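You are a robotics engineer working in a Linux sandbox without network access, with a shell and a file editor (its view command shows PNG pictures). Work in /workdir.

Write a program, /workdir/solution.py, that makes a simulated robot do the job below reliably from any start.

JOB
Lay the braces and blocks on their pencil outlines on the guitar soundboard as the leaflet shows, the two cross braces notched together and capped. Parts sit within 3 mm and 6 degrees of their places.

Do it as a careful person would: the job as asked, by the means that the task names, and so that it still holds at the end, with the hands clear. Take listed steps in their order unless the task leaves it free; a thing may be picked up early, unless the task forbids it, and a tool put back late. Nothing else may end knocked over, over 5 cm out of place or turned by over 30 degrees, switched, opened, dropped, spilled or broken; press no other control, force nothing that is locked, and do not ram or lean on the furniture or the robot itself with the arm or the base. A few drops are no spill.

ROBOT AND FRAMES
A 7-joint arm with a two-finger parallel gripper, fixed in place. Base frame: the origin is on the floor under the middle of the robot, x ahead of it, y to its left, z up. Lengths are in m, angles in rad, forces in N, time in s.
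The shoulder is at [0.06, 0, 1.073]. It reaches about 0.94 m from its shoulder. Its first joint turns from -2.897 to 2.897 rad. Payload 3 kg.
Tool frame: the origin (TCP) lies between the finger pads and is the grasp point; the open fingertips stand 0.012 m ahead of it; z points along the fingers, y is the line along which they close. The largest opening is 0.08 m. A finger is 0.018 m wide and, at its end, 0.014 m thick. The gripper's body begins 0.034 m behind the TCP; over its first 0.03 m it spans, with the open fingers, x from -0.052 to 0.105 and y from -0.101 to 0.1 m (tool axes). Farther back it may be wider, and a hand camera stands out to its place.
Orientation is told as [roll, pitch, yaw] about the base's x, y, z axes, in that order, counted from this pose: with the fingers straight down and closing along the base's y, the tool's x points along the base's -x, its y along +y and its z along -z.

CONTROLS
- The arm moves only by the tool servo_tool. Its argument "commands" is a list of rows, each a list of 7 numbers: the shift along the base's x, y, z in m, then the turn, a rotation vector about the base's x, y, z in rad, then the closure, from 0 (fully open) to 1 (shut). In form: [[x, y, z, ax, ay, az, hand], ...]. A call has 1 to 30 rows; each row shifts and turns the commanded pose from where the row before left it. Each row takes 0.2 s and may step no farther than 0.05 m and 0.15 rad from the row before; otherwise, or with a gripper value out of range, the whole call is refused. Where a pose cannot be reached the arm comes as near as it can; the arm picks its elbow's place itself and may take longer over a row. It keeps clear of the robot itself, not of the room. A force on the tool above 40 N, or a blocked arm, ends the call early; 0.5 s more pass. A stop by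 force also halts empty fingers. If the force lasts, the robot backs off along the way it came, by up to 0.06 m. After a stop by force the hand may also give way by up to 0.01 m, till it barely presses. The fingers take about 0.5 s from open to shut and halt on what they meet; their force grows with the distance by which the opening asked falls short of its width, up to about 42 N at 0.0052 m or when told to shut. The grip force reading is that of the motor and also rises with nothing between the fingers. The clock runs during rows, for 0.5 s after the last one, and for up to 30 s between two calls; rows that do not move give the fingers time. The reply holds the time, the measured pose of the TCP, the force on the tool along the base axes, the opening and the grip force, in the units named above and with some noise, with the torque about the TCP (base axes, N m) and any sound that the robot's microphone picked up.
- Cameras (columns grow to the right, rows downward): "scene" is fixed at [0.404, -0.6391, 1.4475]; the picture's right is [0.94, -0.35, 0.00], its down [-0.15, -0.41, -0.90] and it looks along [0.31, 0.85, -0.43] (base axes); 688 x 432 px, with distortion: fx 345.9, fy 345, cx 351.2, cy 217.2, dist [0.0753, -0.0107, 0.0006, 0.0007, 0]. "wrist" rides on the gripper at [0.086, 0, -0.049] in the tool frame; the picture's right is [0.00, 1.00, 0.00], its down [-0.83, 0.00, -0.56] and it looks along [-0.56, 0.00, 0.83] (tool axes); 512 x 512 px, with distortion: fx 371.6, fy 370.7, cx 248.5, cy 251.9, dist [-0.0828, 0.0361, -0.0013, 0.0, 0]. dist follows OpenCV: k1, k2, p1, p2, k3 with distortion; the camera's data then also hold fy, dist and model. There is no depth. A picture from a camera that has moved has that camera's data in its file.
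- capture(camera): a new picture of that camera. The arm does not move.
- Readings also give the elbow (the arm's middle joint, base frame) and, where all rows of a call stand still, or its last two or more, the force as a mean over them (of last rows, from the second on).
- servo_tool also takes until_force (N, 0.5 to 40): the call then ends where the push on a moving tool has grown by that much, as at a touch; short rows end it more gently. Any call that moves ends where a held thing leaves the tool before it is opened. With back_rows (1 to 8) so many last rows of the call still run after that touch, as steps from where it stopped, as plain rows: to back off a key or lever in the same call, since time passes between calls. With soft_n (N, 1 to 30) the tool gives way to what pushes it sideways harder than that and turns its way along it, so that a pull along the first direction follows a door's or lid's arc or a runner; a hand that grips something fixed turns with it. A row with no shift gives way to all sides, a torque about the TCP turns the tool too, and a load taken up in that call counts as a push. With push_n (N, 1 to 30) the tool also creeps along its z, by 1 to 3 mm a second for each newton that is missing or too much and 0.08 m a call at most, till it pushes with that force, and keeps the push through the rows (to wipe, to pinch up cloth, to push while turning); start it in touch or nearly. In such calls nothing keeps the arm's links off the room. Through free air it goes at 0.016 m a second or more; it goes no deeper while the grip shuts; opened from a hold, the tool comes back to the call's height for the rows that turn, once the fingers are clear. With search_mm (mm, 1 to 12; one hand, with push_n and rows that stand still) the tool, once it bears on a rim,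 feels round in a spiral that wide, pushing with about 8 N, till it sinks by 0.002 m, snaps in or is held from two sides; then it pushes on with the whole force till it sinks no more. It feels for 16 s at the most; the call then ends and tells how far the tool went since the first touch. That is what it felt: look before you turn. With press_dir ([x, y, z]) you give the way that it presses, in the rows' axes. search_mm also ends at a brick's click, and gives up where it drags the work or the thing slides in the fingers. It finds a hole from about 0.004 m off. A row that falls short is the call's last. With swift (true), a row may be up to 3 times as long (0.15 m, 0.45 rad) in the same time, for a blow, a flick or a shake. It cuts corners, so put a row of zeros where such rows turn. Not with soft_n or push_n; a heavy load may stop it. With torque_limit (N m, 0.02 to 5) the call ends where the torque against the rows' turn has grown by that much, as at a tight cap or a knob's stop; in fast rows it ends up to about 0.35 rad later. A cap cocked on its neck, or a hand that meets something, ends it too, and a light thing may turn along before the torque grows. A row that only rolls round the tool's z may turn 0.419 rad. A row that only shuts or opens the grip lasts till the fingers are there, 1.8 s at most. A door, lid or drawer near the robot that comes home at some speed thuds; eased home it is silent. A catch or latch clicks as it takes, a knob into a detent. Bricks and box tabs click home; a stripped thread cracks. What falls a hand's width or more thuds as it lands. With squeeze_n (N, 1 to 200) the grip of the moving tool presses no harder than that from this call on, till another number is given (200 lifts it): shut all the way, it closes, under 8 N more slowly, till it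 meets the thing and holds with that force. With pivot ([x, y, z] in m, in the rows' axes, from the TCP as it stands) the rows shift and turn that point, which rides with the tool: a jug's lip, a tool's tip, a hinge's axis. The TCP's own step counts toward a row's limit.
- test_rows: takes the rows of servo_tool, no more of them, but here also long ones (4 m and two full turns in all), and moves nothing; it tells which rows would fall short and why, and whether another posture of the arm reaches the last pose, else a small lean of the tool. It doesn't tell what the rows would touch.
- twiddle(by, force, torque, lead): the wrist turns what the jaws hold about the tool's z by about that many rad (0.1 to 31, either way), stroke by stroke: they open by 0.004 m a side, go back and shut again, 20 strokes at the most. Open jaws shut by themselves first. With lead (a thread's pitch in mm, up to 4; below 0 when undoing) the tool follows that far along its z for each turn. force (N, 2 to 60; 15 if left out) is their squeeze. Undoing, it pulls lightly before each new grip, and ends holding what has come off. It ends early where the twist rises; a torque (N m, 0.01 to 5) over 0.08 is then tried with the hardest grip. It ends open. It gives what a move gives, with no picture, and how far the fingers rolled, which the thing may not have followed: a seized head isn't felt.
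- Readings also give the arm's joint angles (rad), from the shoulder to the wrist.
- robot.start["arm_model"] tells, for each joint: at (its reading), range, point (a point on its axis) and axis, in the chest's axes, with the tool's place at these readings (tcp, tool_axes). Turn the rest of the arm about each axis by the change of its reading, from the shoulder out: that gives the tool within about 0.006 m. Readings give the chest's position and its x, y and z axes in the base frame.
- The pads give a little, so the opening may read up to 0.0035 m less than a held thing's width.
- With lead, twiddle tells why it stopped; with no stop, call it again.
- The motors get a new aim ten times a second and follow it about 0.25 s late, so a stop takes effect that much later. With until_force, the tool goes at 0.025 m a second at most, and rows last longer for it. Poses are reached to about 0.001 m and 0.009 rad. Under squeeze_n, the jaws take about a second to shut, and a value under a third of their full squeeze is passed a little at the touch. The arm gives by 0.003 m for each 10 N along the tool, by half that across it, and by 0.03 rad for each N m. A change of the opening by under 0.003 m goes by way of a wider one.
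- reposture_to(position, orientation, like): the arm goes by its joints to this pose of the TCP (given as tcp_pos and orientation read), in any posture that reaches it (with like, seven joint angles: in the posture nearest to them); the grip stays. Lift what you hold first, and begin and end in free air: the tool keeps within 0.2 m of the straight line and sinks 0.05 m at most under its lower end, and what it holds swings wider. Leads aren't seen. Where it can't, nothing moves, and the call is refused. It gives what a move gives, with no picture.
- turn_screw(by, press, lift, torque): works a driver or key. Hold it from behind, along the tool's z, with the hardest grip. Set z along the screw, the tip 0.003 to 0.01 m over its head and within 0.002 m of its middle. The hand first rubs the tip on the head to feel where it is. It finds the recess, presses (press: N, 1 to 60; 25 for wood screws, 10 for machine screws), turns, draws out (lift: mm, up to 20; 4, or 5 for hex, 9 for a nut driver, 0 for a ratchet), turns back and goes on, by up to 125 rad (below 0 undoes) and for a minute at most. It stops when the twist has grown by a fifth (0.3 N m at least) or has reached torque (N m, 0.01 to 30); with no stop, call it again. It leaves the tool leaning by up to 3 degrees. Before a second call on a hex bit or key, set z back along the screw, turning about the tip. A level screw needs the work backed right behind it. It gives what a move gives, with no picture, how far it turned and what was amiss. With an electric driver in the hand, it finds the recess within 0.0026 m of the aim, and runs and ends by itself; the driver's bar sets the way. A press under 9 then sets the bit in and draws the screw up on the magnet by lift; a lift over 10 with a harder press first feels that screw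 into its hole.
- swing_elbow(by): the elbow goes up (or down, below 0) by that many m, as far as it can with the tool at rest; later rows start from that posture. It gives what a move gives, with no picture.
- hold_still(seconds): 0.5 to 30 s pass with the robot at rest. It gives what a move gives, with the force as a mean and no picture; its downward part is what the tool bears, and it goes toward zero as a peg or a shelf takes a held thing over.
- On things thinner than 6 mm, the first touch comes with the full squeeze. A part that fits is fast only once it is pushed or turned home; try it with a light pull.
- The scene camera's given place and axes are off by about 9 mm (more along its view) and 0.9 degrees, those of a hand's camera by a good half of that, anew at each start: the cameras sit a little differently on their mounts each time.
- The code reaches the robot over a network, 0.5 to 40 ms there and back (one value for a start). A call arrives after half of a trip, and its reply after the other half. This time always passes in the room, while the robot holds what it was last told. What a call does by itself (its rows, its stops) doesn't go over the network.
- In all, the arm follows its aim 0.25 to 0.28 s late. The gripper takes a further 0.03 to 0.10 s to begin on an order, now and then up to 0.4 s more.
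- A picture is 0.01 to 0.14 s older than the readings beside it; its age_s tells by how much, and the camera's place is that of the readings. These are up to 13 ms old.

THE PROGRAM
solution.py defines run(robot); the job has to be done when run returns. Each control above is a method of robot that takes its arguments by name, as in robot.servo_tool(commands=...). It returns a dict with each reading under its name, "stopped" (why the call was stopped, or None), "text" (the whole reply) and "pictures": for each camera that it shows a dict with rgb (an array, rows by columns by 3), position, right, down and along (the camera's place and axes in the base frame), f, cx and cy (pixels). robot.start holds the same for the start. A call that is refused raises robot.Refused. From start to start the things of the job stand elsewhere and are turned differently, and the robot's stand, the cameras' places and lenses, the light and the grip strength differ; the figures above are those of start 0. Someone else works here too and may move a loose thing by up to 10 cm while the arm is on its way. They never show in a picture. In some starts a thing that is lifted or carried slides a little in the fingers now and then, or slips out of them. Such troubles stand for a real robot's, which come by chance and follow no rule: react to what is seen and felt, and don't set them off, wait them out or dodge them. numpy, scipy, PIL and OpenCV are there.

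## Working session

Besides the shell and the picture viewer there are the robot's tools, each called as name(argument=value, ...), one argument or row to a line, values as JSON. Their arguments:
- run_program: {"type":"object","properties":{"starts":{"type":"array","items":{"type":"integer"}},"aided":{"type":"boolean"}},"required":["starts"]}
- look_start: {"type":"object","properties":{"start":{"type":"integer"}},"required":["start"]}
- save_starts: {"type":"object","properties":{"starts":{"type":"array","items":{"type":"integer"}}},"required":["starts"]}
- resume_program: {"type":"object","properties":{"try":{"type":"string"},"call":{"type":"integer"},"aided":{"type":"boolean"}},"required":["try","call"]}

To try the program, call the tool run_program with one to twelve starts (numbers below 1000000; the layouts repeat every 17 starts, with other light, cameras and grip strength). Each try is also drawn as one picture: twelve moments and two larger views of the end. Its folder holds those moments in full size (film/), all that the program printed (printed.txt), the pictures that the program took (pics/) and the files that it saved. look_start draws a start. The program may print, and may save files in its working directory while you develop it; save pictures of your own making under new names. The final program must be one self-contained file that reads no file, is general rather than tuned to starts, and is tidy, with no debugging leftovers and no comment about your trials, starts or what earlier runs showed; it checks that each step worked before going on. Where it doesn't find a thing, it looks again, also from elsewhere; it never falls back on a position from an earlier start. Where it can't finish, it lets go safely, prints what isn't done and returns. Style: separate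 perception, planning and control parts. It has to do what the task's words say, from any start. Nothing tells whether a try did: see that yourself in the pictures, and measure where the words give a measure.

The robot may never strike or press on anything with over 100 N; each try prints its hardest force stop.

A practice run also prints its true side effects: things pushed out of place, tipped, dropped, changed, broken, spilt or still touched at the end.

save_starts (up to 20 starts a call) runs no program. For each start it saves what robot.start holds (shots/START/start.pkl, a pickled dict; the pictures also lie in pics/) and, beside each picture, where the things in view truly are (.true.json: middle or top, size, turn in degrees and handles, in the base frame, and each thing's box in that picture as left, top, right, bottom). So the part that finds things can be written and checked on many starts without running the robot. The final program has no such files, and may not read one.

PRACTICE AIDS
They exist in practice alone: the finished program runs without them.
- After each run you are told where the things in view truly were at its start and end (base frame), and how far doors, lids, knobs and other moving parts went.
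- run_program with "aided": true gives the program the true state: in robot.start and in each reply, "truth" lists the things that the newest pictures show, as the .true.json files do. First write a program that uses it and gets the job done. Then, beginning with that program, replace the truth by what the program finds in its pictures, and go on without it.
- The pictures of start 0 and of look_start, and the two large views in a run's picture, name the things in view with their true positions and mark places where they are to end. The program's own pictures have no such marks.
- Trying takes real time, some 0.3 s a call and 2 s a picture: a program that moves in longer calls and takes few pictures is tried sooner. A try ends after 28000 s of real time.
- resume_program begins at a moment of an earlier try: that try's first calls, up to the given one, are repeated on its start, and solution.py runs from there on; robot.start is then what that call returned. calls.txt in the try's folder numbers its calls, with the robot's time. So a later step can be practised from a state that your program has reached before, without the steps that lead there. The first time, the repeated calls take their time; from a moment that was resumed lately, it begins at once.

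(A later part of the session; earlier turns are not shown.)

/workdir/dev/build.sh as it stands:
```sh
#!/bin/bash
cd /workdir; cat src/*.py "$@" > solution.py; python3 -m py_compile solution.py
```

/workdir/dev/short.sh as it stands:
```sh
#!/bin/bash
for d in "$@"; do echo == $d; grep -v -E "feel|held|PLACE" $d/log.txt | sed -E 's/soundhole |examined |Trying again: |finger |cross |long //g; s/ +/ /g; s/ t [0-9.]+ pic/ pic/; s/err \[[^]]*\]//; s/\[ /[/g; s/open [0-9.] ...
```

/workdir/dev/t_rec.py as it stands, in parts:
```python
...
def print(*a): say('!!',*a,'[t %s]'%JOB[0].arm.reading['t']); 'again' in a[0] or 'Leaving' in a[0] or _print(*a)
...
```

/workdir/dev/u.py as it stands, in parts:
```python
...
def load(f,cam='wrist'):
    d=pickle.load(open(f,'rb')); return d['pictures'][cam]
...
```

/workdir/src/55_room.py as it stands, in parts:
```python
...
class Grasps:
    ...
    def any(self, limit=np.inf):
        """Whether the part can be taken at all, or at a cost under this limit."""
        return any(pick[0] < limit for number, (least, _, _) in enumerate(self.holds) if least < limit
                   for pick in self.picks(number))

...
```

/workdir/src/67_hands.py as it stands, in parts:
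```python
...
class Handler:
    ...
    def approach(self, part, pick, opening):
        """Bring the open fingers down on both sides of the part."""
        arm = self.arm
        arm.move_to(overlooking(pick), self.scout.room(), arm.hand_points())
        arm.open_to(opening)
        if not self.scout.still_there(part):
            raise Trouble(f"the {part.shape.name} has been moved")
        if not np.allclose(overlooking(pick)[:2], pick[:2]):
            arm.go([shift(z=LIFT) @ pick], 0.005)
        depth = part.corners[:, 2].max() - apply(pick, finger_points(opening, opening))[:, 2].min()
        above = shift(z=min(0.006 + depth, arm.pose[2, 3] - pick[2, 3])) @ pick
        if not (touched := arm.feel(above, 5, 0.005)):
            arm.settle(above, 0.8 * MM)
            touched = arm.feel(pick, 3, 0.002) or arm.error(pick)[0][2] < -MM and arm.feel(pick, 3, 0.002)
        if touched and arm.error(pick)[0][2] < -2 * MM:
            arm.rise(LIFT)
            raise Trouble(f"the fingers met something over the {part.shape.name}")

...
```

```bash
cd /workdir; dev/build.sh; cat > dev/tr.py <<'P'
# tr.py run first last : true board-frame places of parts, printed when they change
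import pickle,sys,numpy as np
r=pickle.load(open('runs/'+sys.argv[1]+'/rec.pkl','rb')); B=np.linalg.inv(r['board']); yaw0=np.degrees(np.arctan2(r['board'][1,0],r['board'][0,0])); seen=[]
a,z=map(int,sys.argv[2:4])
for n,l in enumerate(r['log'][:z]):
    for t in l['truth'] or []:
        if 'centre' not in t or not any(k in t['name'] for k in ('brace','bar','block','strip','cap','plate')) or 'board' in t['name']: continue
        c=(B@[*t['centre'],1])[:3]*1e3
        if not any(m==t['name'] and np.abs(c-d).max()<1.8 and abs(y-t['yaw'])<2.5 for m,d,y in seen):
            seen.append((t['name'],c,t['yaw']))
            if n>=a: print(n,l['tag'],t['name'],c.round(0),'yaw',round((t['yaw']-yaw0+180)%360-180),'tilt',t['tilt'])
P
python3 dev/tr.py 023_start65 140 460 | head -70
```

```text
143 close143 long tone bar [ -17. -148.    6.] yaw 165 tilt 0
150 near150 finger brace [ 113. -121.    5.] yaw 14 tilt 105
189 close189 rosewood bridge plate [  5. -59.   2.] yaw -89 tilt 0
189 close189 short soundhole block [ 3. 27.  4.] yaw 177 tilt 0
189 close189 lower cross brace [ 37. -21.   7.] yaw -41 tilt 0
189 close189 upper cross brace [ -6. -21.   7.] yaw -142 tilt 0
189 close189 rosewood lap cap [15. -4. 17.] yaw -41 tilt 0
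189 close189 finger brace [ 131. -121.    5.] yaw 14 tilt 105
196 close196 finger brace [ -12. -520.   35.] yaw 149 tilt 90
200 close200 finger brace [ 99. -45.  11.] yaw 45 tilt 15
272 close272 finger brace [ 98. -47.  11.] yaw 45 tilt 15
284 close284 finger brace [  -1. -376.   -7.] yaw -9 tilt 0
308 close308 finger brace [100. -43.  10.] yaw 44 tilt 14
320 close320 finger brace [101. -41.   5.] yaw 42 tilt 0
336 close336 lower cross brace [ 35. -22.   7.] yaw -43 tilt 0
352 close352 rosewood lap cap [13. -4. 17.] yaw -42 tilt 0
372 close372 soundhole strip [-50.  92.   3.] yaw 94 tilt 0
372 close372 lower cross brace [ 32. -23.   7.] yaw -46 tilt 0
372 close372 upper cross brace [ -8. -21.   7.] yaw -140 tilt 0
379 close379 finger brace [-66. -17.   5.] yaw -48 tilt 0
386 close386 finger brace [-134.  401.   -9.] yaw 176 tilt 90
393 close393 finger brace [ -13. -521.   35.] yaw -30 tilt 90
397 close397 finger brace [-132.  408.   -7.] yaw 0 tilt 0
401 close401 finger brace [-99. -46.   5.] yaw -48 tilt 0
408 close408 neck block [ -0. 174.  28.] yaw -90 tilt 0
415 close415 tail block [  -0. -196.   28.] yaw -90 tilt 0
428 close428 rosewood bridge plate [  1. -59.   2.] yaw -87 tilt 0
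428 close428 soundhole strip [-48.  94.   3.] yaw 96 tilt 0
428 close428 short soundhole block [ 6. 30.  4.] yaw 166 tilt 0
428 close428 lower cross brace [ 33. -21.   7.] yaw -46 tilt 0
428 close428 upper cross brace [ -9. -19.   7.] yaw -141 tilt 0
428 close428 rosewood lap cap [11. -4. 17.] yaw -44 tilt 0
```

```bash
cd /workdir; sed -n '/pic 188/,/pic 207/p' runs/023_start65/log.txt | grep -v swing | cut -c1-170
```

```text
  examined finger brace [ 112.8 -120.     5.4] yaw -166.4 tilt 107.4 fit 0.60 err [-0.6  0.7  0.5] 105 t 1384.0 pic 188
  DRAG finger brace [ 112.8 -120.     5.4] yaw -166.4 tilt 107.4 -> finger brace [ 132.8 -120.     5.4] yaw -166.4 tilt 107.4
   feel False [ 0.56  0.19 -1.82] [ 0.    0.16 -0.2 ] [0.1, 0.0, -0.1]
   feel False [ 0.56  0.69 -0.34] [ 0.08  0.08 -0.09] [0.4, -1.3, 0.3]
   feel True [0.56 1.39 3.26] [ 0.08  0.08 -0.09] [0.1, -0.8, 1.2]
PLACE 11 finger brace
  examined finger brace [ 131.2 -120.6    5.5] yaw -166.2 tilt 107.1 fit 0.61 err [-0.1  0.2  0.6] 105 t 1421.8 pic 192
  examined neck block [ -13.1 -519.7    4. ] yaw 59.9 tilt 0.0 fit 0.58 err [-0.6 -0.3  0.1] 0 t 1455.8 pic 195
  take finger brace [-19.  -11.7   5. ] lean 18/0 open 0.022 cost 7.3 to [ -15. -524.   35.]
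   feel False [ 0.38 -0.27 -0.55] [-0.21 -0.16 -0.05] [0.2, 0.1, -0.7]
   feel False [ 0.38 -0.97  0.73] [0.03 0.23 0.06] [-0.5, -0.7, -0.6]
  held w 9.3 f 21.1 [18.6  5.  12.6]
   feel False [ 0.28  0.03 -0.84] [-0.11 -0.04  0.1 ] [-0.5, -1.1, -0.1]
   feel True [0.05 0.36 5.56] [-0.11 -0.04  0.1 ] [-0.5, 0.0, 0.0]
PLACE 11 finger brace
  examined finger brace [  42.5 -287.1   -7. ] yaw -0.1 tilt 0.0 fit 0.63 err [ 0.5 -0.3  0.1] 0 t 1521.5 pic 199
  take finger brace [ 0.   0.  14.5] lean 0/0 open 0.018 cost 0.0 to [ 98. -46.   0.]
   feel False [-0.65  0.72  0.46] [ 0.24  0.08 -0.08] [0.6, 0.1, -0.4]
   feel False [-0.25  1.02 -0.74] [ 0.24  0.08 -0.08] [0.3, 0.2, 0.4]
  held w 5.5 f 21.0 [ 0.5 -0.  13.7]
   feel True [-0.47  0.47  5.  ] [ 0.13 -0.39 -0.13] [0.0, 0.4, 1.2]
   feel True [ 0.23 -0.03 16.  ] [ 0.01 -0.11  0.27] [0.5, 0.5, 0.5]
PLACE 11 finger brace
  examined finger brace [ 99.  -45.9  10.3] yaw 44.7 tilt 14.1 fit 0.55 err [ 0.4 -0.6 -0.5] 15 t 1573.0 pic 203
  take finger brace [ 0.   0.  14.5] lean 14/0 open 0.018 cost 0.3 to [ 98. -46.   0.]
   feel False [-0.38  1.   -0.24] [0.16 0.09 0.12] [-0.2, -0.6, 0.4]
   feel False [-1.38  0.1   1.02] [0.16 0.09 0.18] [-0.7, 0.9, 0.5]
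   feel False [-0.28 -0.5  -0.28] [0.16 0.09 0.12] [-0.3, 0.1, -0.2]
  held w 5.3 f 21.0 [-0.4 -0.  14.1]
   feel True [-0.22  1.    4.02] [-0.57 -0.26 -0.3 ] [0.1, 0.0, 0.3]
   feel True [ 0.18  0.5  15.12] [0.1  0.12 0.22] [0.1, -0.4, 0.2]
PLACE 11 finger brace
  examined finger brace [ 99.3 -46.4  10.6] yaw 43.6 tilt 14.2 fit 0.59 err [-0.   0.3 -0.3] 15 t 1622.5 pic 207
```

```bash
cd /workdir; dev/short.sh runs/023_start65 | grep -v -E "CALL" | sed -n '/pic 435/,$p' | sed -E 's/ fit [0-9.]+//; s/lean //; s/the fingers met something over/MET/; s/bridge //; s/ brace//' | cut -c1-84 | awk '{printf "%s%s",$0,(NR%2?" | ":"\n")}' | sed -n '1,4p;14,80p'
```

```text
 plate [0.4 -58.6 2. ] yaw 3.0 tilt 0.0  0 pic 435 |  take plate [0. 0. 13.] 0/0 cost 2.6 to [0. -54. 0.]
!! MET the plate. |  plate [0.8 -58.7 2. ] yaw 3.0 tilt 0.0  0 pic 439
 take plate [0. 0. 13.] 0/0 cost 5.1 to [0. -54. 0.] | !! MET the plate.
 plate [0.5 -58.5 2. ] yaw 3.0 tilt 0.0  0 pic 443 |  lap cap [2.9 3.9 17.5] yaw 135.8 tilt 0.0  0 pic 446
 plate [0.6 -58.7 2. ] yaw 2.9 tilt 0.0  0 pic 478 |  lap cap [1.3 5.6 17.5] yaw 135.6 tilt 0.0  0 pic 481
 take lap cap [-16. 0. 14.4] 0/0 cost 8.8 to [32. -427. -12.] | !! the lap cap has been moved.
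 plate [0.5 -58.6 2. ] yaw 3.0 tilt 0.0  0 pic 485 |  lap cap [0.1 7. 17.5] yaw 135.3 tilt 0.0  0 pic 488
 take lap cap [16. -0. 14.4] 0/0 cost 8.8 to [32. -427. -12.] | !! the lap cap has been moved.
 plate [0.4 -58.7 2. ] yaw 3.0 tilt 0.0  0 pic 492 |  lap cap [-2.4 9.1 17.5] yaw 135.8 tilt 0.0  0 pic 495
 take lap cap [12. -0. 14.4] 0/0 cost 11.1 to [32. -427. -12.] | !! the lap cap has been moved.
 plate [0.4 -58.7 2. ] yaw 3.0 tilt 0.0  0 pic 499 |  lap cap [-3.1 9.6 17.5] yaw 137.1 tilt 0.0  0 pic 502
 take lap cap [-22. 0. 14.4] 0/0 cost 11.7 to [32. -427. -12.] | !! the lap cap has been moved.
 plate [0.4 -58.8 2. ] yaw 3.0 tilt 0.0  0 pic 506 |  lap cap [-1.6 8.3 17.5] yaw 135.9 tilt 0.0  0 pic 509
 DRAG lap cap [-1.6 8.3 17.5] yaw 135.9 tilt 0.0 -> lap cap [-10. -0.3 17.5] yaw 135 | !! the lap cap has been moved.
 plate [0.2 -58.7 2. ] yaw 3.0 tilt 0.0  0 pic 513 |  poor pic 516
search_near [] | !! the lap cap isn't where it was seen.
 plate [0.4 -58.7 2. ] yaw 2.9 tilt 0.0  0 pic 524 |  upper [-10.5 -18.9 7.5] yaw -141.3 tilt 0.0  0 pic 527
 take upper [-0. 0. 18.1] 0/0 cost 0.6 to [32. -427. -12.] |  plate [0.8 -58.6 2. ] yaw 3.0 tilt 0.0  0 pic 531
 take plate [-20. 0. 13.] 0/0 cost 1.4 to [0. -54. 0.] |  plate [-0.2 -54. 2. ] yaw 0.1 tilt 0.0  0 pic 535
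 short block [5.3 29.7 4.5] yaw 165.9 tilt 0.0  0 pic 538 |  take short block [-16. 0. 14.2] 0/0 cost 6.7 to [0. 26. 0.]
!! MET the short block. |  short block [5.3 29.8 4.5] yaw 165.6 tilt 0.0  0 pic 542
 take short block [-16. 0. 14.2] 0/0 cost 9.2 to [0. 26. 0.] | !! MET the short block.
 short block [5.4 29.8 4.5] yaw 166.0 tilt 0.0  0 pic 546 |  take short block [-16. 0. 14.2] 0/0 cost 10.7 to [0. 26. 0.]
!! MET the short block. |  short block [5.3 29.6 4.5] yaw 165.9 tilt 0.0  0 pic 550
 lower [30.3 -21.1 7.5] yaw -45.9 tilt 0.0  0 pic 553 |  take lower [0. 0. 18.1] 0/0 cost 0.9 to [-43. 408. -12.]
 short block [5.4 29.8 4.5] yaw 166.4 tilt 0.0  0 pic 557 |  take short block [-0. 0. 14.2] 0/0 cost 0.1 to [0. 26. 0.]
 short block [-0.2 25.1 4.5] yaw -179.6 tilt 0.0  0 pic 561 |  strip [-48.7 94.1 3. ] yaw -83.7 tilt 0.0  0 pic 564
 take strip [-0. 0. 13.5] 0/0 cost 0.2 to [-52. 90. 0.] |  strip [-52.4 90.2 3. ] yaw -90.2 tilt 0.0  0 pic 568
 lower [-43.2 407.4 -4.5] yaw 179.1 tilt 0.0  0 pic 571 |  take lower [0. 0. 18.1] 0/0 cost 0.9 to [21. -19. 0.]
 lower [21.1 -18.2 7.5] yaw -41.8 tilt 0.0  0 pic 575 |  upper [33.1 -427.4 -4.5] yaw 179.8 tilt 0.0  0 pic 578
 take upper [-0. 0. 18.1] 0/0 cost 0.6 to [-21. -19. 0.] |  upper [-20.9 -18.6 7.5] yaw -138.1 tilt 0.0  0 pic 582
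survey 17 parts |  poor pic 606
search_near ['lap cap [-156.6 116.4 -14. ] yaw 89.5 tilt 90.0'] | !! the lap cap isn't where it was seen.
 poor pic 614 | search_near []
!! the lap cap isn't where it was seen. | survey 15 parts
!! no lap cap is in sight. | survey 17 parts
 poor pic 667 | search_near ['lap cap [-9.2 215.9 -8. ] yaw -177.8 tilt 90.5']
!! the lap cap isn't where it was seen. |  poor pic 675
search_near ['lap cap [21.5 214.8 -11.7] yaw 179.3 tilt 90.0'] | !! the lap cap isn't where it was seen.
 poor pic 683 | search_near ['lap cap [-81.9 215.8 -7.7] yaw -179.7 tilt 90.0']
!! the lap cap isn't where it was seen. |  poor pic 691
search_near [] | !! the lap cap isn't where it was seen.
survey 15 parts | !! no lap cap is in sight.
survey 17 parts |  poor pic 744
search_near ['lap cap [-15.6 216.3 -7.7] yaw -179.3 tilt 90.0'] | !! the lap cap isn't where it was seen.
 poor pic 752 | search_near ['lap cap [-12.6 217. -7. ] yaw 179.8 tilt 1.7']
!! the lap cap isn't where it was seen. |  poor pic 760
search_near ['lap cap [-51.9 215.9 -7.3] yaw -179.9 tilt 90.0'] | !! the lap cap isn't where it was seen.
 poor pic 768 | search_near []
!! the lap cap isn't where it was seen. |  neck block [-0.1 174.1 28. ] yaw -179.7 tilt 0.0  0 pic 776
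review changed ['brace'] |  [68.1 -16.9 5. ] yaw -135.2 tilt 0.0  0 pic 785
!! Not laid: lap cap, | 
```

```bash
cd /workdir; ls; wc -l src/*; cat src/70_job.py
```

```text
__pycache__
dev
pics
rec
runs
shots
solution.py
src
src_bak1
src_bak2
src_bak3
src_bak4
src_bak5
start0
tab.py
tab.txt
v
   134 src/00_head.py
   148 src/10_drawing.py
   247 src/20_camera.py
   368 src/30_parts.py
    96 src/40_bench.py
   105 src/50_reach.py
   538 src/55_room.py
   161 src/60_control.py
   148 src/65_scout.py
   180 src/67_hands.py
   117 src/70_job.py
  2242 total
# ======================================================================================
# The job
# ======================================================================================

TRIES = 24                  # steps that are spent on one place before it is given up
CLOSE, CLOSE_ENOUGH = 1.3 * MM, 2.1 * MM


class Job:
    def __init__(self, robot):
        self.arm = Arm(robot)
        self.scout = Scout(self.arm)
        self.handler = Handler(self.arm, self.scout)
        self.laid = {}
        self.tries, self.layings = [0] * len(PLACES), [0] * len(PLACES)
        self.moves = self.surveys = 0

    def work(self):
        """Lay all parts, then look them over and put them right till nothing more needs moving."""
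        self.scout.find_board()
        self.scout.survey()
        self.fill_places()
        for _ in range(5):
            moves = self.moves
            self.review()
            self.fill_places()
            if self.moves == moves:
                return

    def fill_places(self):
        while (number := self.next_place()) is not None:
            self.tries[number] += 1
            known = len(self.scout.parts)
            try:
                self.step(number)
            except (Trouble, Dropped) as trouble:
                print(f"Trying again: {trouble}.")
                if isinstance(trouble, Dropped):
                    self.review()
                    if len(self.scout.parts) < known:
                        self.survey_again()
            self.laid = {n: part for n, part in self.laid.items() if part in self.scout.parts}

    def review(self):
        """Look the laid parts over; those that may have changed are no longer counted as laid."""
        changed = self.scout.review(list(self.laid.values())) if self.laid else []
        for number in [n for n, part in self.laid.items() if part in changed]:
            del self.laid[number]
            self.tries[number] = min(self.tries[number], TRIES - 2)

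    def survey_again(self):
        """Find the loose parts anew, from other places than the last time."""
        self.surveys += 1
        self.scout.survey(self.laid.values(), 0.26 if self.surveys % 2 else 0.31)

    def next_place(self):
        """The first open place in the leaflet's order that can be worked on."""
        for number, (shape, _) in enumerate(PLACES):
            if (number not in self.laid and self.tries[number] < TRIES
                    and (shape not in ON_THE_LAP or number - 1 in self.laid)):
                return number
        return None

    def step(self, number):
        """Measure the part for this place, and move it on unless it lies there."""
        scout, (shape, place) = self.scout, PLACES[number]
        goal = scout.board @ place
        part = self.choose(number, goal)
        scout.examine(part)
        if part.shape is not shape:
            return
        if lies_at(part, goal, CLOSE if self.layings[number] < 2 else CLOSE_ENOUGH):
            self.laid[number], self.layings[number] = part, 2
            return
        measured = [part]
        while True:
            loose = [p for p in scout.parts if not any(p is q for n, q in self.laid.items() if n < number)]
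            move = plan_move(self.arm.kinematics, scout.bench, scout.parts, loose, part, goal)
            if move is None:
                self.tries[number] += 5
                self.survey_again()
                raise Trouble(f"there is no way to hold the {shape.name}")
            unmeasured = [p for p in (move.part, move.support) if p and p not in measured]
            if not unmeasured:
                break
            scout.examine(unmeasured[0])
            measured.append(unmeasured[0])
        self.laid = {n: p for n, p in self.laid.items() if p is not move.part}
        self.moves += 1
        (self.handler.drag if isinstance(move, Drag) else self.handler.carry)(move)
        self.layings[number] += lies_at(part, goal, SLIDE_REACH)

    def choose(self, number, goal):
        """The nearest loose part that is, or may be, of the place's shape; the bench is searched if none is known."""
        shape = PLACES[number][0]
        kin = next((group for group in (*LOOKALIKES, NOTCHES) if shape in group), ())
        for searched in (False, True):
            parts = [p for p in self.scout.parts if p not in self.laid.values()
                     and (p.shape is shape or p.shape in kin and not p.sure)
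                     and not any(lies_at(p, self.scout.board @ place, SLIDE_REACH)
                                 for n, (other, place) in enumerate(PLACES) if n != number and other is p.shape)]
            if parts:
                return min(parts, key=lambda p: (p.shape is not shape, np.linalg.norm(p.middle - goal[:3, 3])))
            if not searched:
                self.survey_again()
        self.tries[number] += 5
        raise Trouble(f"no {shape.name} is in sight")


def run(robot):
    job = Job(robot)
    try:
        job.work()
    except Trouble as trouble:
        print(f"Stopped: {trouble}.")
    undone = [shape.name for number, (shape, _) in enumerate(PLACES) if number not in job.laid]
    print("Not laid: " + ", ".join(undone) if undone else "All parts lie on their outlines.")
```

```bash
cd /workdir; cat src/65_scout.py src/67_hands.py
```

```text
# ======================================================================================
# Control: taking the camera round
# ======================================================================================

CRISP_ENOUGH = 0.3


class Scout:
    """Looks with the hand camera, and keeps what is known of the bench and the parts."""

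    def __init__(self, arm):
        self.arm, self.parts, self.doubted, self.mirages = arm, [], [], []
        self.calibration = self.board = self.bench = None

    def others(self, part):
        return [other for other in self.parts if other is not part]

    def room(self, without=None):
        return Room(self.bench, self.others(without))

    def find_board(self):
        """Find the soundboard in the scene camera's picture, then measure it from all sides."""
        arm = self.arm
        scene = View(arm.robot.start["pictures"]["scene"])
        for aside in (0.9, -0.9, None):
            try:
                self.measure_board(find_soundboard(scene, shift(SHOULDER[0], 0, USUAL_HEIGHT), 0.85)[1])
                return
            except Trouble:
                if aside is None:
                    raise
            arm.travel([shift(z=0.1) @ arm.aim, tool_pose(SHOULDER + apply(turn(z=aside), (0.4, 0, 0.1)), aside)])
            scene = View(arm.robot.capture(camera="scene")["pictures"]["scene"])

    def measure_board(self, board):
        arm, bearing = self.arm, azimuth(board[:3, 3])
        arm.travel([shift(z=max(0, 1.08 - arm.pose[2, 3])) @ arm.pose, aimed_at(board[:3, 3], 0.38, bearing, 0.45)])
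        views = [arm.picture()]
        score, board = find_soundboard(views[0], board, 0.12)
        if score < 0.4:
            raise Trouble("the soundboard isn't in view")
        for distance, heading, pitch in [(0.26, -1.5, 0), (0.22, -0.6, 0.45), (0.22, 0.3, 0), (0.26, 1.5, 0),
                                         (0.30, 2.9, 0.1), (0.24, 1.2, 0.5)]:
            arm.travel([aimed_at(board[:3, 3], distance, bearing + heading, pitch)])
            views.append(arm.picture())
        self.calibration = Calibration(views, board)
        self.board = self.calibration.board
        self.bench = Bench(self.board)

    def picture(self):
        view = self.calibration.correct(self.arm.picture())
        self.bench.mark_relief(view)
        return view

    def look(self, eye, target):
        """The view from about there, in a list; the list is empty if the arm can't get there."""
        arm, room = self.arm, self.room()
        tool = plan_view(arm.kinematics, room, arm.aim, eye, target, arm.hand_points())
        try:
            if tool is not None:
                arm.move_to(tool, room, arm.hand_points())
                return [self.picture()]
        except Trouble as trouble:
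            print(f"Leaving out a view: {trouble}.")
        return []

    def look_round(self, axes, distance, bearings):
        """Views of a level frame's origin from these sides."""
        return [view for bearing in bearings for view in
                self.look(apply(axes @ turn(z=bearing), distance * np.array([0.57, 0, 0.82])), axes[:3, 3])]

    def survey(self, keep=(), height=0.34):
        """Go over the whole bench, and find everything anew but the parts to keep."""
        self.arm.open_to(FULL_OPENING)
        views = []
        for row, x in enumerate((0.13, -0.02, -0.17)):
            for y in np.linspace(-0.55, 0.55, round(2.04 / height))[::1 - 2 * (row % 2)]:
                views += self.look(apply(self.board, (x, 0.93 * y, height)), apply(self.board, (1.15 * x + 0.03, y, 0)))
        risers, self.bench = self.bench.risers, Bench(self.board, views)
        for view in views:
            self.bench.mark_relief(view)
        for riser in risers:
            self.bench.add_riser(riser)
        self.parts, self.doubted, self.mirages = list(keep), [], []
        self.search(views)

    def search(self, views, around=(0, 0, 0), reach=np.inf):
        """Enter the missing parts that these views show, this near to a point."""
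        def within(points):
            return np.linalg.norm((apply(self.board, points) - around)[:, :2], axis=1).min() < reach

        wanted = [shape for shape, _ in PLACES]
        for part in self.parts:
            if part.shape in wanted:
                wanted.remove(part.shape)
        found = find_parts(views, self.bench, wanted, self.parts + self.mirages, within)
        for part in found:
            self.parts.append(set_level(part, self.bench, 4 * MM) or part)
            self.bench.note_riser_under(self.parts[-1])
        return found

    def search_near(self, point):
        self.arm.open_to(FULL_OPENING)
        axes = shift(*point[:2], self.board[2, 3]) @ turn(z=azimuth(point))
        return self.search(self.look_round(axes, 0.3, (-2.5, -1.3, 0, 1.3, 2.5)), point, 0.17)

    def examine(self, part):
        """Measure a part from three sides; if it is gone, look for it round about.

        What the wide views show again and the close ones don't bear out is a mirage.
        """
        distance = max(0.16, 0.85 * part.shape.size[0]) + part.shape.size[2]
        for _ in range(3):
            views = self.look_round(part.level, distance, (1.9, 0.3, -1.25))
            found = identify(part, views, self.others(part) + self.bench.risers, self.bench)
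            if found.fit < CRISP_ENOUGH:
                break
            off_centre = np.linalg.norm(found.middle - part.middle) > 0.015
            part.shape, part.pose, part.sure = found.shape, found.pose, not off_centre
            if part.sure:
                return self.bench.note_riser_under(part)
        self.parts.remove(part)
        if any(overlap(part, other) for other in self.doubted):
            self.mirages.append(part)
        self.doubted.append(part)
        self.search_near(part.middle)
        raise Trouble(f"the {part.shape.name} isn't where it was seen")

    def still_there(self, part):
        """Whether a picture from where the arm is shows the part where it was measured."""
        views, others = [self.picture()], self.others(part) + self.bench.risers
        check = fit_part(part, views, others, RESTING * 0.1, (10, 6, 4))
        return check.fit > 0.3 and part.shape.distance(slid_into_place(check, views, others).pose, part.pose) < 4 * MM

    def review(self, parts):
        """Those of the parts on the soundboard that views all round it don't show as they were."""
        self.arm.open_to(FULL_OPENING)
        views = [view for y, bearings in ((0.1, (0.2, 1.6, 2.9)), (-0.1, (3.4, -1.6, -0.2)))
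                 for view in self.look_round(self.board @ shift(y=y), 0.27, bearings)]
        changed = []
        for part in parts:
            others = self.others(part)
            check = fit_part(fit_part(part, views, others, RESTING, (6, 4)), views, others, RESTING, (3, 2, 1.5), sharp=True)
            if crispness(check, views, others) < CRISP_ENOUGH or not lies_at(check, part.pose, MM):
                changed.append(part)
        return changed


# ======================================================================================
# Control: handling the parts
# ======================================================================================

SQUEEZE = 20
HOVER = 0.028


class NotchSearch:
    """The odds for where the notches meet, as shifts along the two braces, after each tap."""

    SHIFTS = np.arange(-0.008, 0.0081, 0.0001)

    def __init__(self):
        prior = (1 + np.square(self.SHIFTS / (0.9 * MM))) ** -1.5
        self.odds, self.half_in = np.outer(prior, prior), False

    def best(self):
        chances = ndimage.gaussian_filter(self.odds, 2.5)
        return self.SHIFTS[list(np.unravel_index(chances.argmax(), chances.shape))]

    def missed(self, shifts, half_in):
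        """One notch alone lets the brace in halfway; from then on the lower brace follows that way."""
        first, second = 0.9 * np.exp(-np.square((self.SHIFTS - np.array(shifts)[:, None]) / (0.35 * MM)))
        first = first[:, None]
        if not half_in:
            self.odds *= (1 - first) * (1 - second)
        elif self.half_in:
            self.odds *= 1 - first * second - 0.1 * np.maximum(first, second)
        else:
            self.odds *= first * (1 - second) + second * (1 - first) + 0.003
        self.half_in = half_in


class Handler:
    """Picks parts up and lays them down."""

    def __init__(self, arm, scout):
        self.arm, self.scout = arm, scout

    def carry(self, move):
        """Make the move; a part that can't be laid at its goal goes back to where it was."""
        part = move.part
        try:
            held = self.take(move)
        except Trouble:
            part.setbacks.append((Move, move.pick))
            raise
        try:
            try:
                self.bring(move, held)
            except Trouble:
                self.put_back(move, held)
                raise
        except Dropped:
            spot = self.arm.pose[:3, 3]
            self.scout.parts.remove(part)
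            self.arm.rise(0.05)
            self.scout.search_near(spot)
            raise

    def approach(self, part, pick, opening):
        """Bring the open fingers down on both sides of the part."""
        arm = self.arm
        arm.move_to(overlooking(pick), self.scout.room(), arm.hand_points())
        arm.open_to(opening)
        if not self.scout.still_there(part):
            raise Trouble(f"the {part.shape.name} has been moved")
        if not np.allclose(overlooking(pick)[:2], pick[:2]):
            arm.go([shift(z=LIFT) @ pick], 0.005)
        depth = part.corners[:, 2].max() - apply(pick, finger_points(opening, opening))[:, 2].min()
        above = shift(z=min(0.006 + depth, arm.pose[2, 3] - pick[2, 3])) @ pick
        if not (touched := arm.feel(above, 5, 0.005)):
            arm.settle(above, 0.8 * MM)
            touched = arm.feel(pick, 3, 0.002) or arm.error(pick)[0][2] < -MM and arm.feel(pick, 3, 0.002)
        if touched and arm.error(pick)[0][2] < -2 * MM:
            arm.rise(LIFT)
            raise Trouble(f"the fingers met something over the {part.shape.name}")

    def take(self, move):
        """Grip the part; gives its pose in the tool's frame."""
        arm, part = self.arm, move.part
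        self.approach(part, move.pick, move.opening)
        arm.shut(SQUEEZE)
        widest = np.hypot(*part.shape.size[1:]) if move.askew else move.width
        if not move.width - 3.5 * MM < arm.opening < widest + 0.55 * MM:
            self.let_go(move.opening)
            raise Trouble(f"the fingers didn't shut on the {part.shape.name}")
        return inverse(move.hold) if move.askew else inverse(arm.pose) @ centred(part, arm.pose)

    def bring(self, move, held):
        arm, part, room = self.arm, move.part, self.scout.room(without=move.part)
        place = move.goal @ inverse(held)
        lower = next((other for other in self.scout.parts if part.shape is UPPER and other.shape is LOWER
                      and np.linalg.norm(lap(other.pose) - lap(move.goal)) < SLIDE_REACH), None)
        if lies_at(part, move.goal, SLIDE_REACH):
            self.slide(place)
        elif lower:
            over = shift(*(lap(lower.pose) - lap(move.goal))[:2]) @ place
            self.lift_to(shift(z=HOVER) @ over, room, held, part)
            self.mate(over, np.array([move.goal[:3, 0], lower.pose[:3, 0]]))
            self.slide(place)
        else:
            aside = roomy_side(room, move)
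            self.lift_to(shift(z=HOVER) @ aside @ place, room, held, part)
            self.set_down(place, aside)
        part.pose = shift(z=move.goal[2, 3] - (arm.pose @ held)[2, 3]) @ arm.pose @ held
        part.pose = (set_level(part, self.scout.bench, 0.012) or part).pose
        if lower:
            lower.pose = shift(*(lap(part.pose) - lap(lower.pose))[:2]) @ lower.pose
        spare = next((s for s in (0.012, 0.008) if room.admits(place, move.width, move.width + s + 0.002)
                      and not room.crowds(place, move.width, move.width + s)), RELEASE_GAP)
        self.let_go(max(move.width, arm.opening) + spare)

    def put_back(self, move, held):
        """Set the held part down where it was taken, or failing that, right under the hand."""
        arm, part = self.arm, move.part
        place = part.pose @ inverse(held)
        try:
            self.lift_to(shift(z=HOVER) @ place, self.scout.room(without=part), held, part)
        except Trouble:
            place = shift(z=self.scout.board[2, 3] + BENCH_Z - (arm.pose @ held)[2, 3]) @ arm.pose
        arm.feel(shift(z=-0.006) @ place, 2.5, 0.002)
        part.pose = arm.pose @ held
        self.let_go(move.opening)

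    def lift_to(self, goal, room, held, part):
        arm = self.arm
        arm.rise(LIFT, 0.005)
        arm.move_to(goal, room, np.vstack([arm.hand_points(), apply(held, part.shape.skin(0.003))]), 0.03)

    def set_down(self, place, aside):
        arm = self.arm
        touched = arm.feel(shift(z=0.005) @ aside @ place, 3, 0.002)
        for _ in range(4):
            height = arm.pose[2, 3] - place[2, 3] + 0.003 if touched else 0.005
            arm.settle(shift(z=height) @ place, 0.6 * MM)
            touched = arm.feel(shift(z=-0.006) @ place, 2.5)
            if np.abs(arm.error(place)[0][:2]).max() < 0.8 * MM:
                break

    def slide(self, place):
        """Shift the held part to its place while it barely clears the soundboard."""
        arm = self.arm
        for _ in range(4):
            gap, spin = arm.error(place)
            if np.abs(gap[:2]).max() < 0.5 * MM and abs(spin[2]) < 0.01:
                break
            arm.settle(shift(z=1.5 * MM - gap[2]) @ place, 0.4 * MM)
            arm.feel(shift(z=-0.003) @ place, 2.5)

    def mate(self, place, directions):
        """Tap the upper cross brace on the lower one till both notches take."""
        arm, search, height = self.arm, NotchSearch(), HOVER - 0.006
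        for _ in range(40):
            target = shift(*search.best() @ directions) @ place
            arm.settle(shift(z=height) @ target, 0.4 * MM, tries=4)
            arm.feel(shift(z=-0.003) @ target, 3)
            gap = -arm.error(place)[0]
            if gap[2] < 3.5 * MM:
                return
            search.missed(np.linalg.solve(directions[:, :2].T, gap[:2]), half_in=gap[2] < 12 * MM)
            height = gap[2] + 0.002
        raise Trouble("the notches don't meet")

    def drag(self, drag):
        arm = self.arm
        drag.part.setbacks.append((Drag, drag.start))
        self.approach(drag.part, shift(z=0.003) @ drag.start, drag.opening)
        if arm.feel(shift(z=-0.003) @ drag.start, 2.5):
            arm.follow([shift(*(drag.end - drag.start)[:3, 3]) @ arm.aim], 0.002, push_n=4)
            drag.part.pose = drag.goal
        arm.rise(LIFT)
        arm.open_to(FULL_OPENING)

    def let_go(self, opening):
        self.arm.open_to(min(opening, FULL_OPENING))
        self.arm.rise(LIFT)
```

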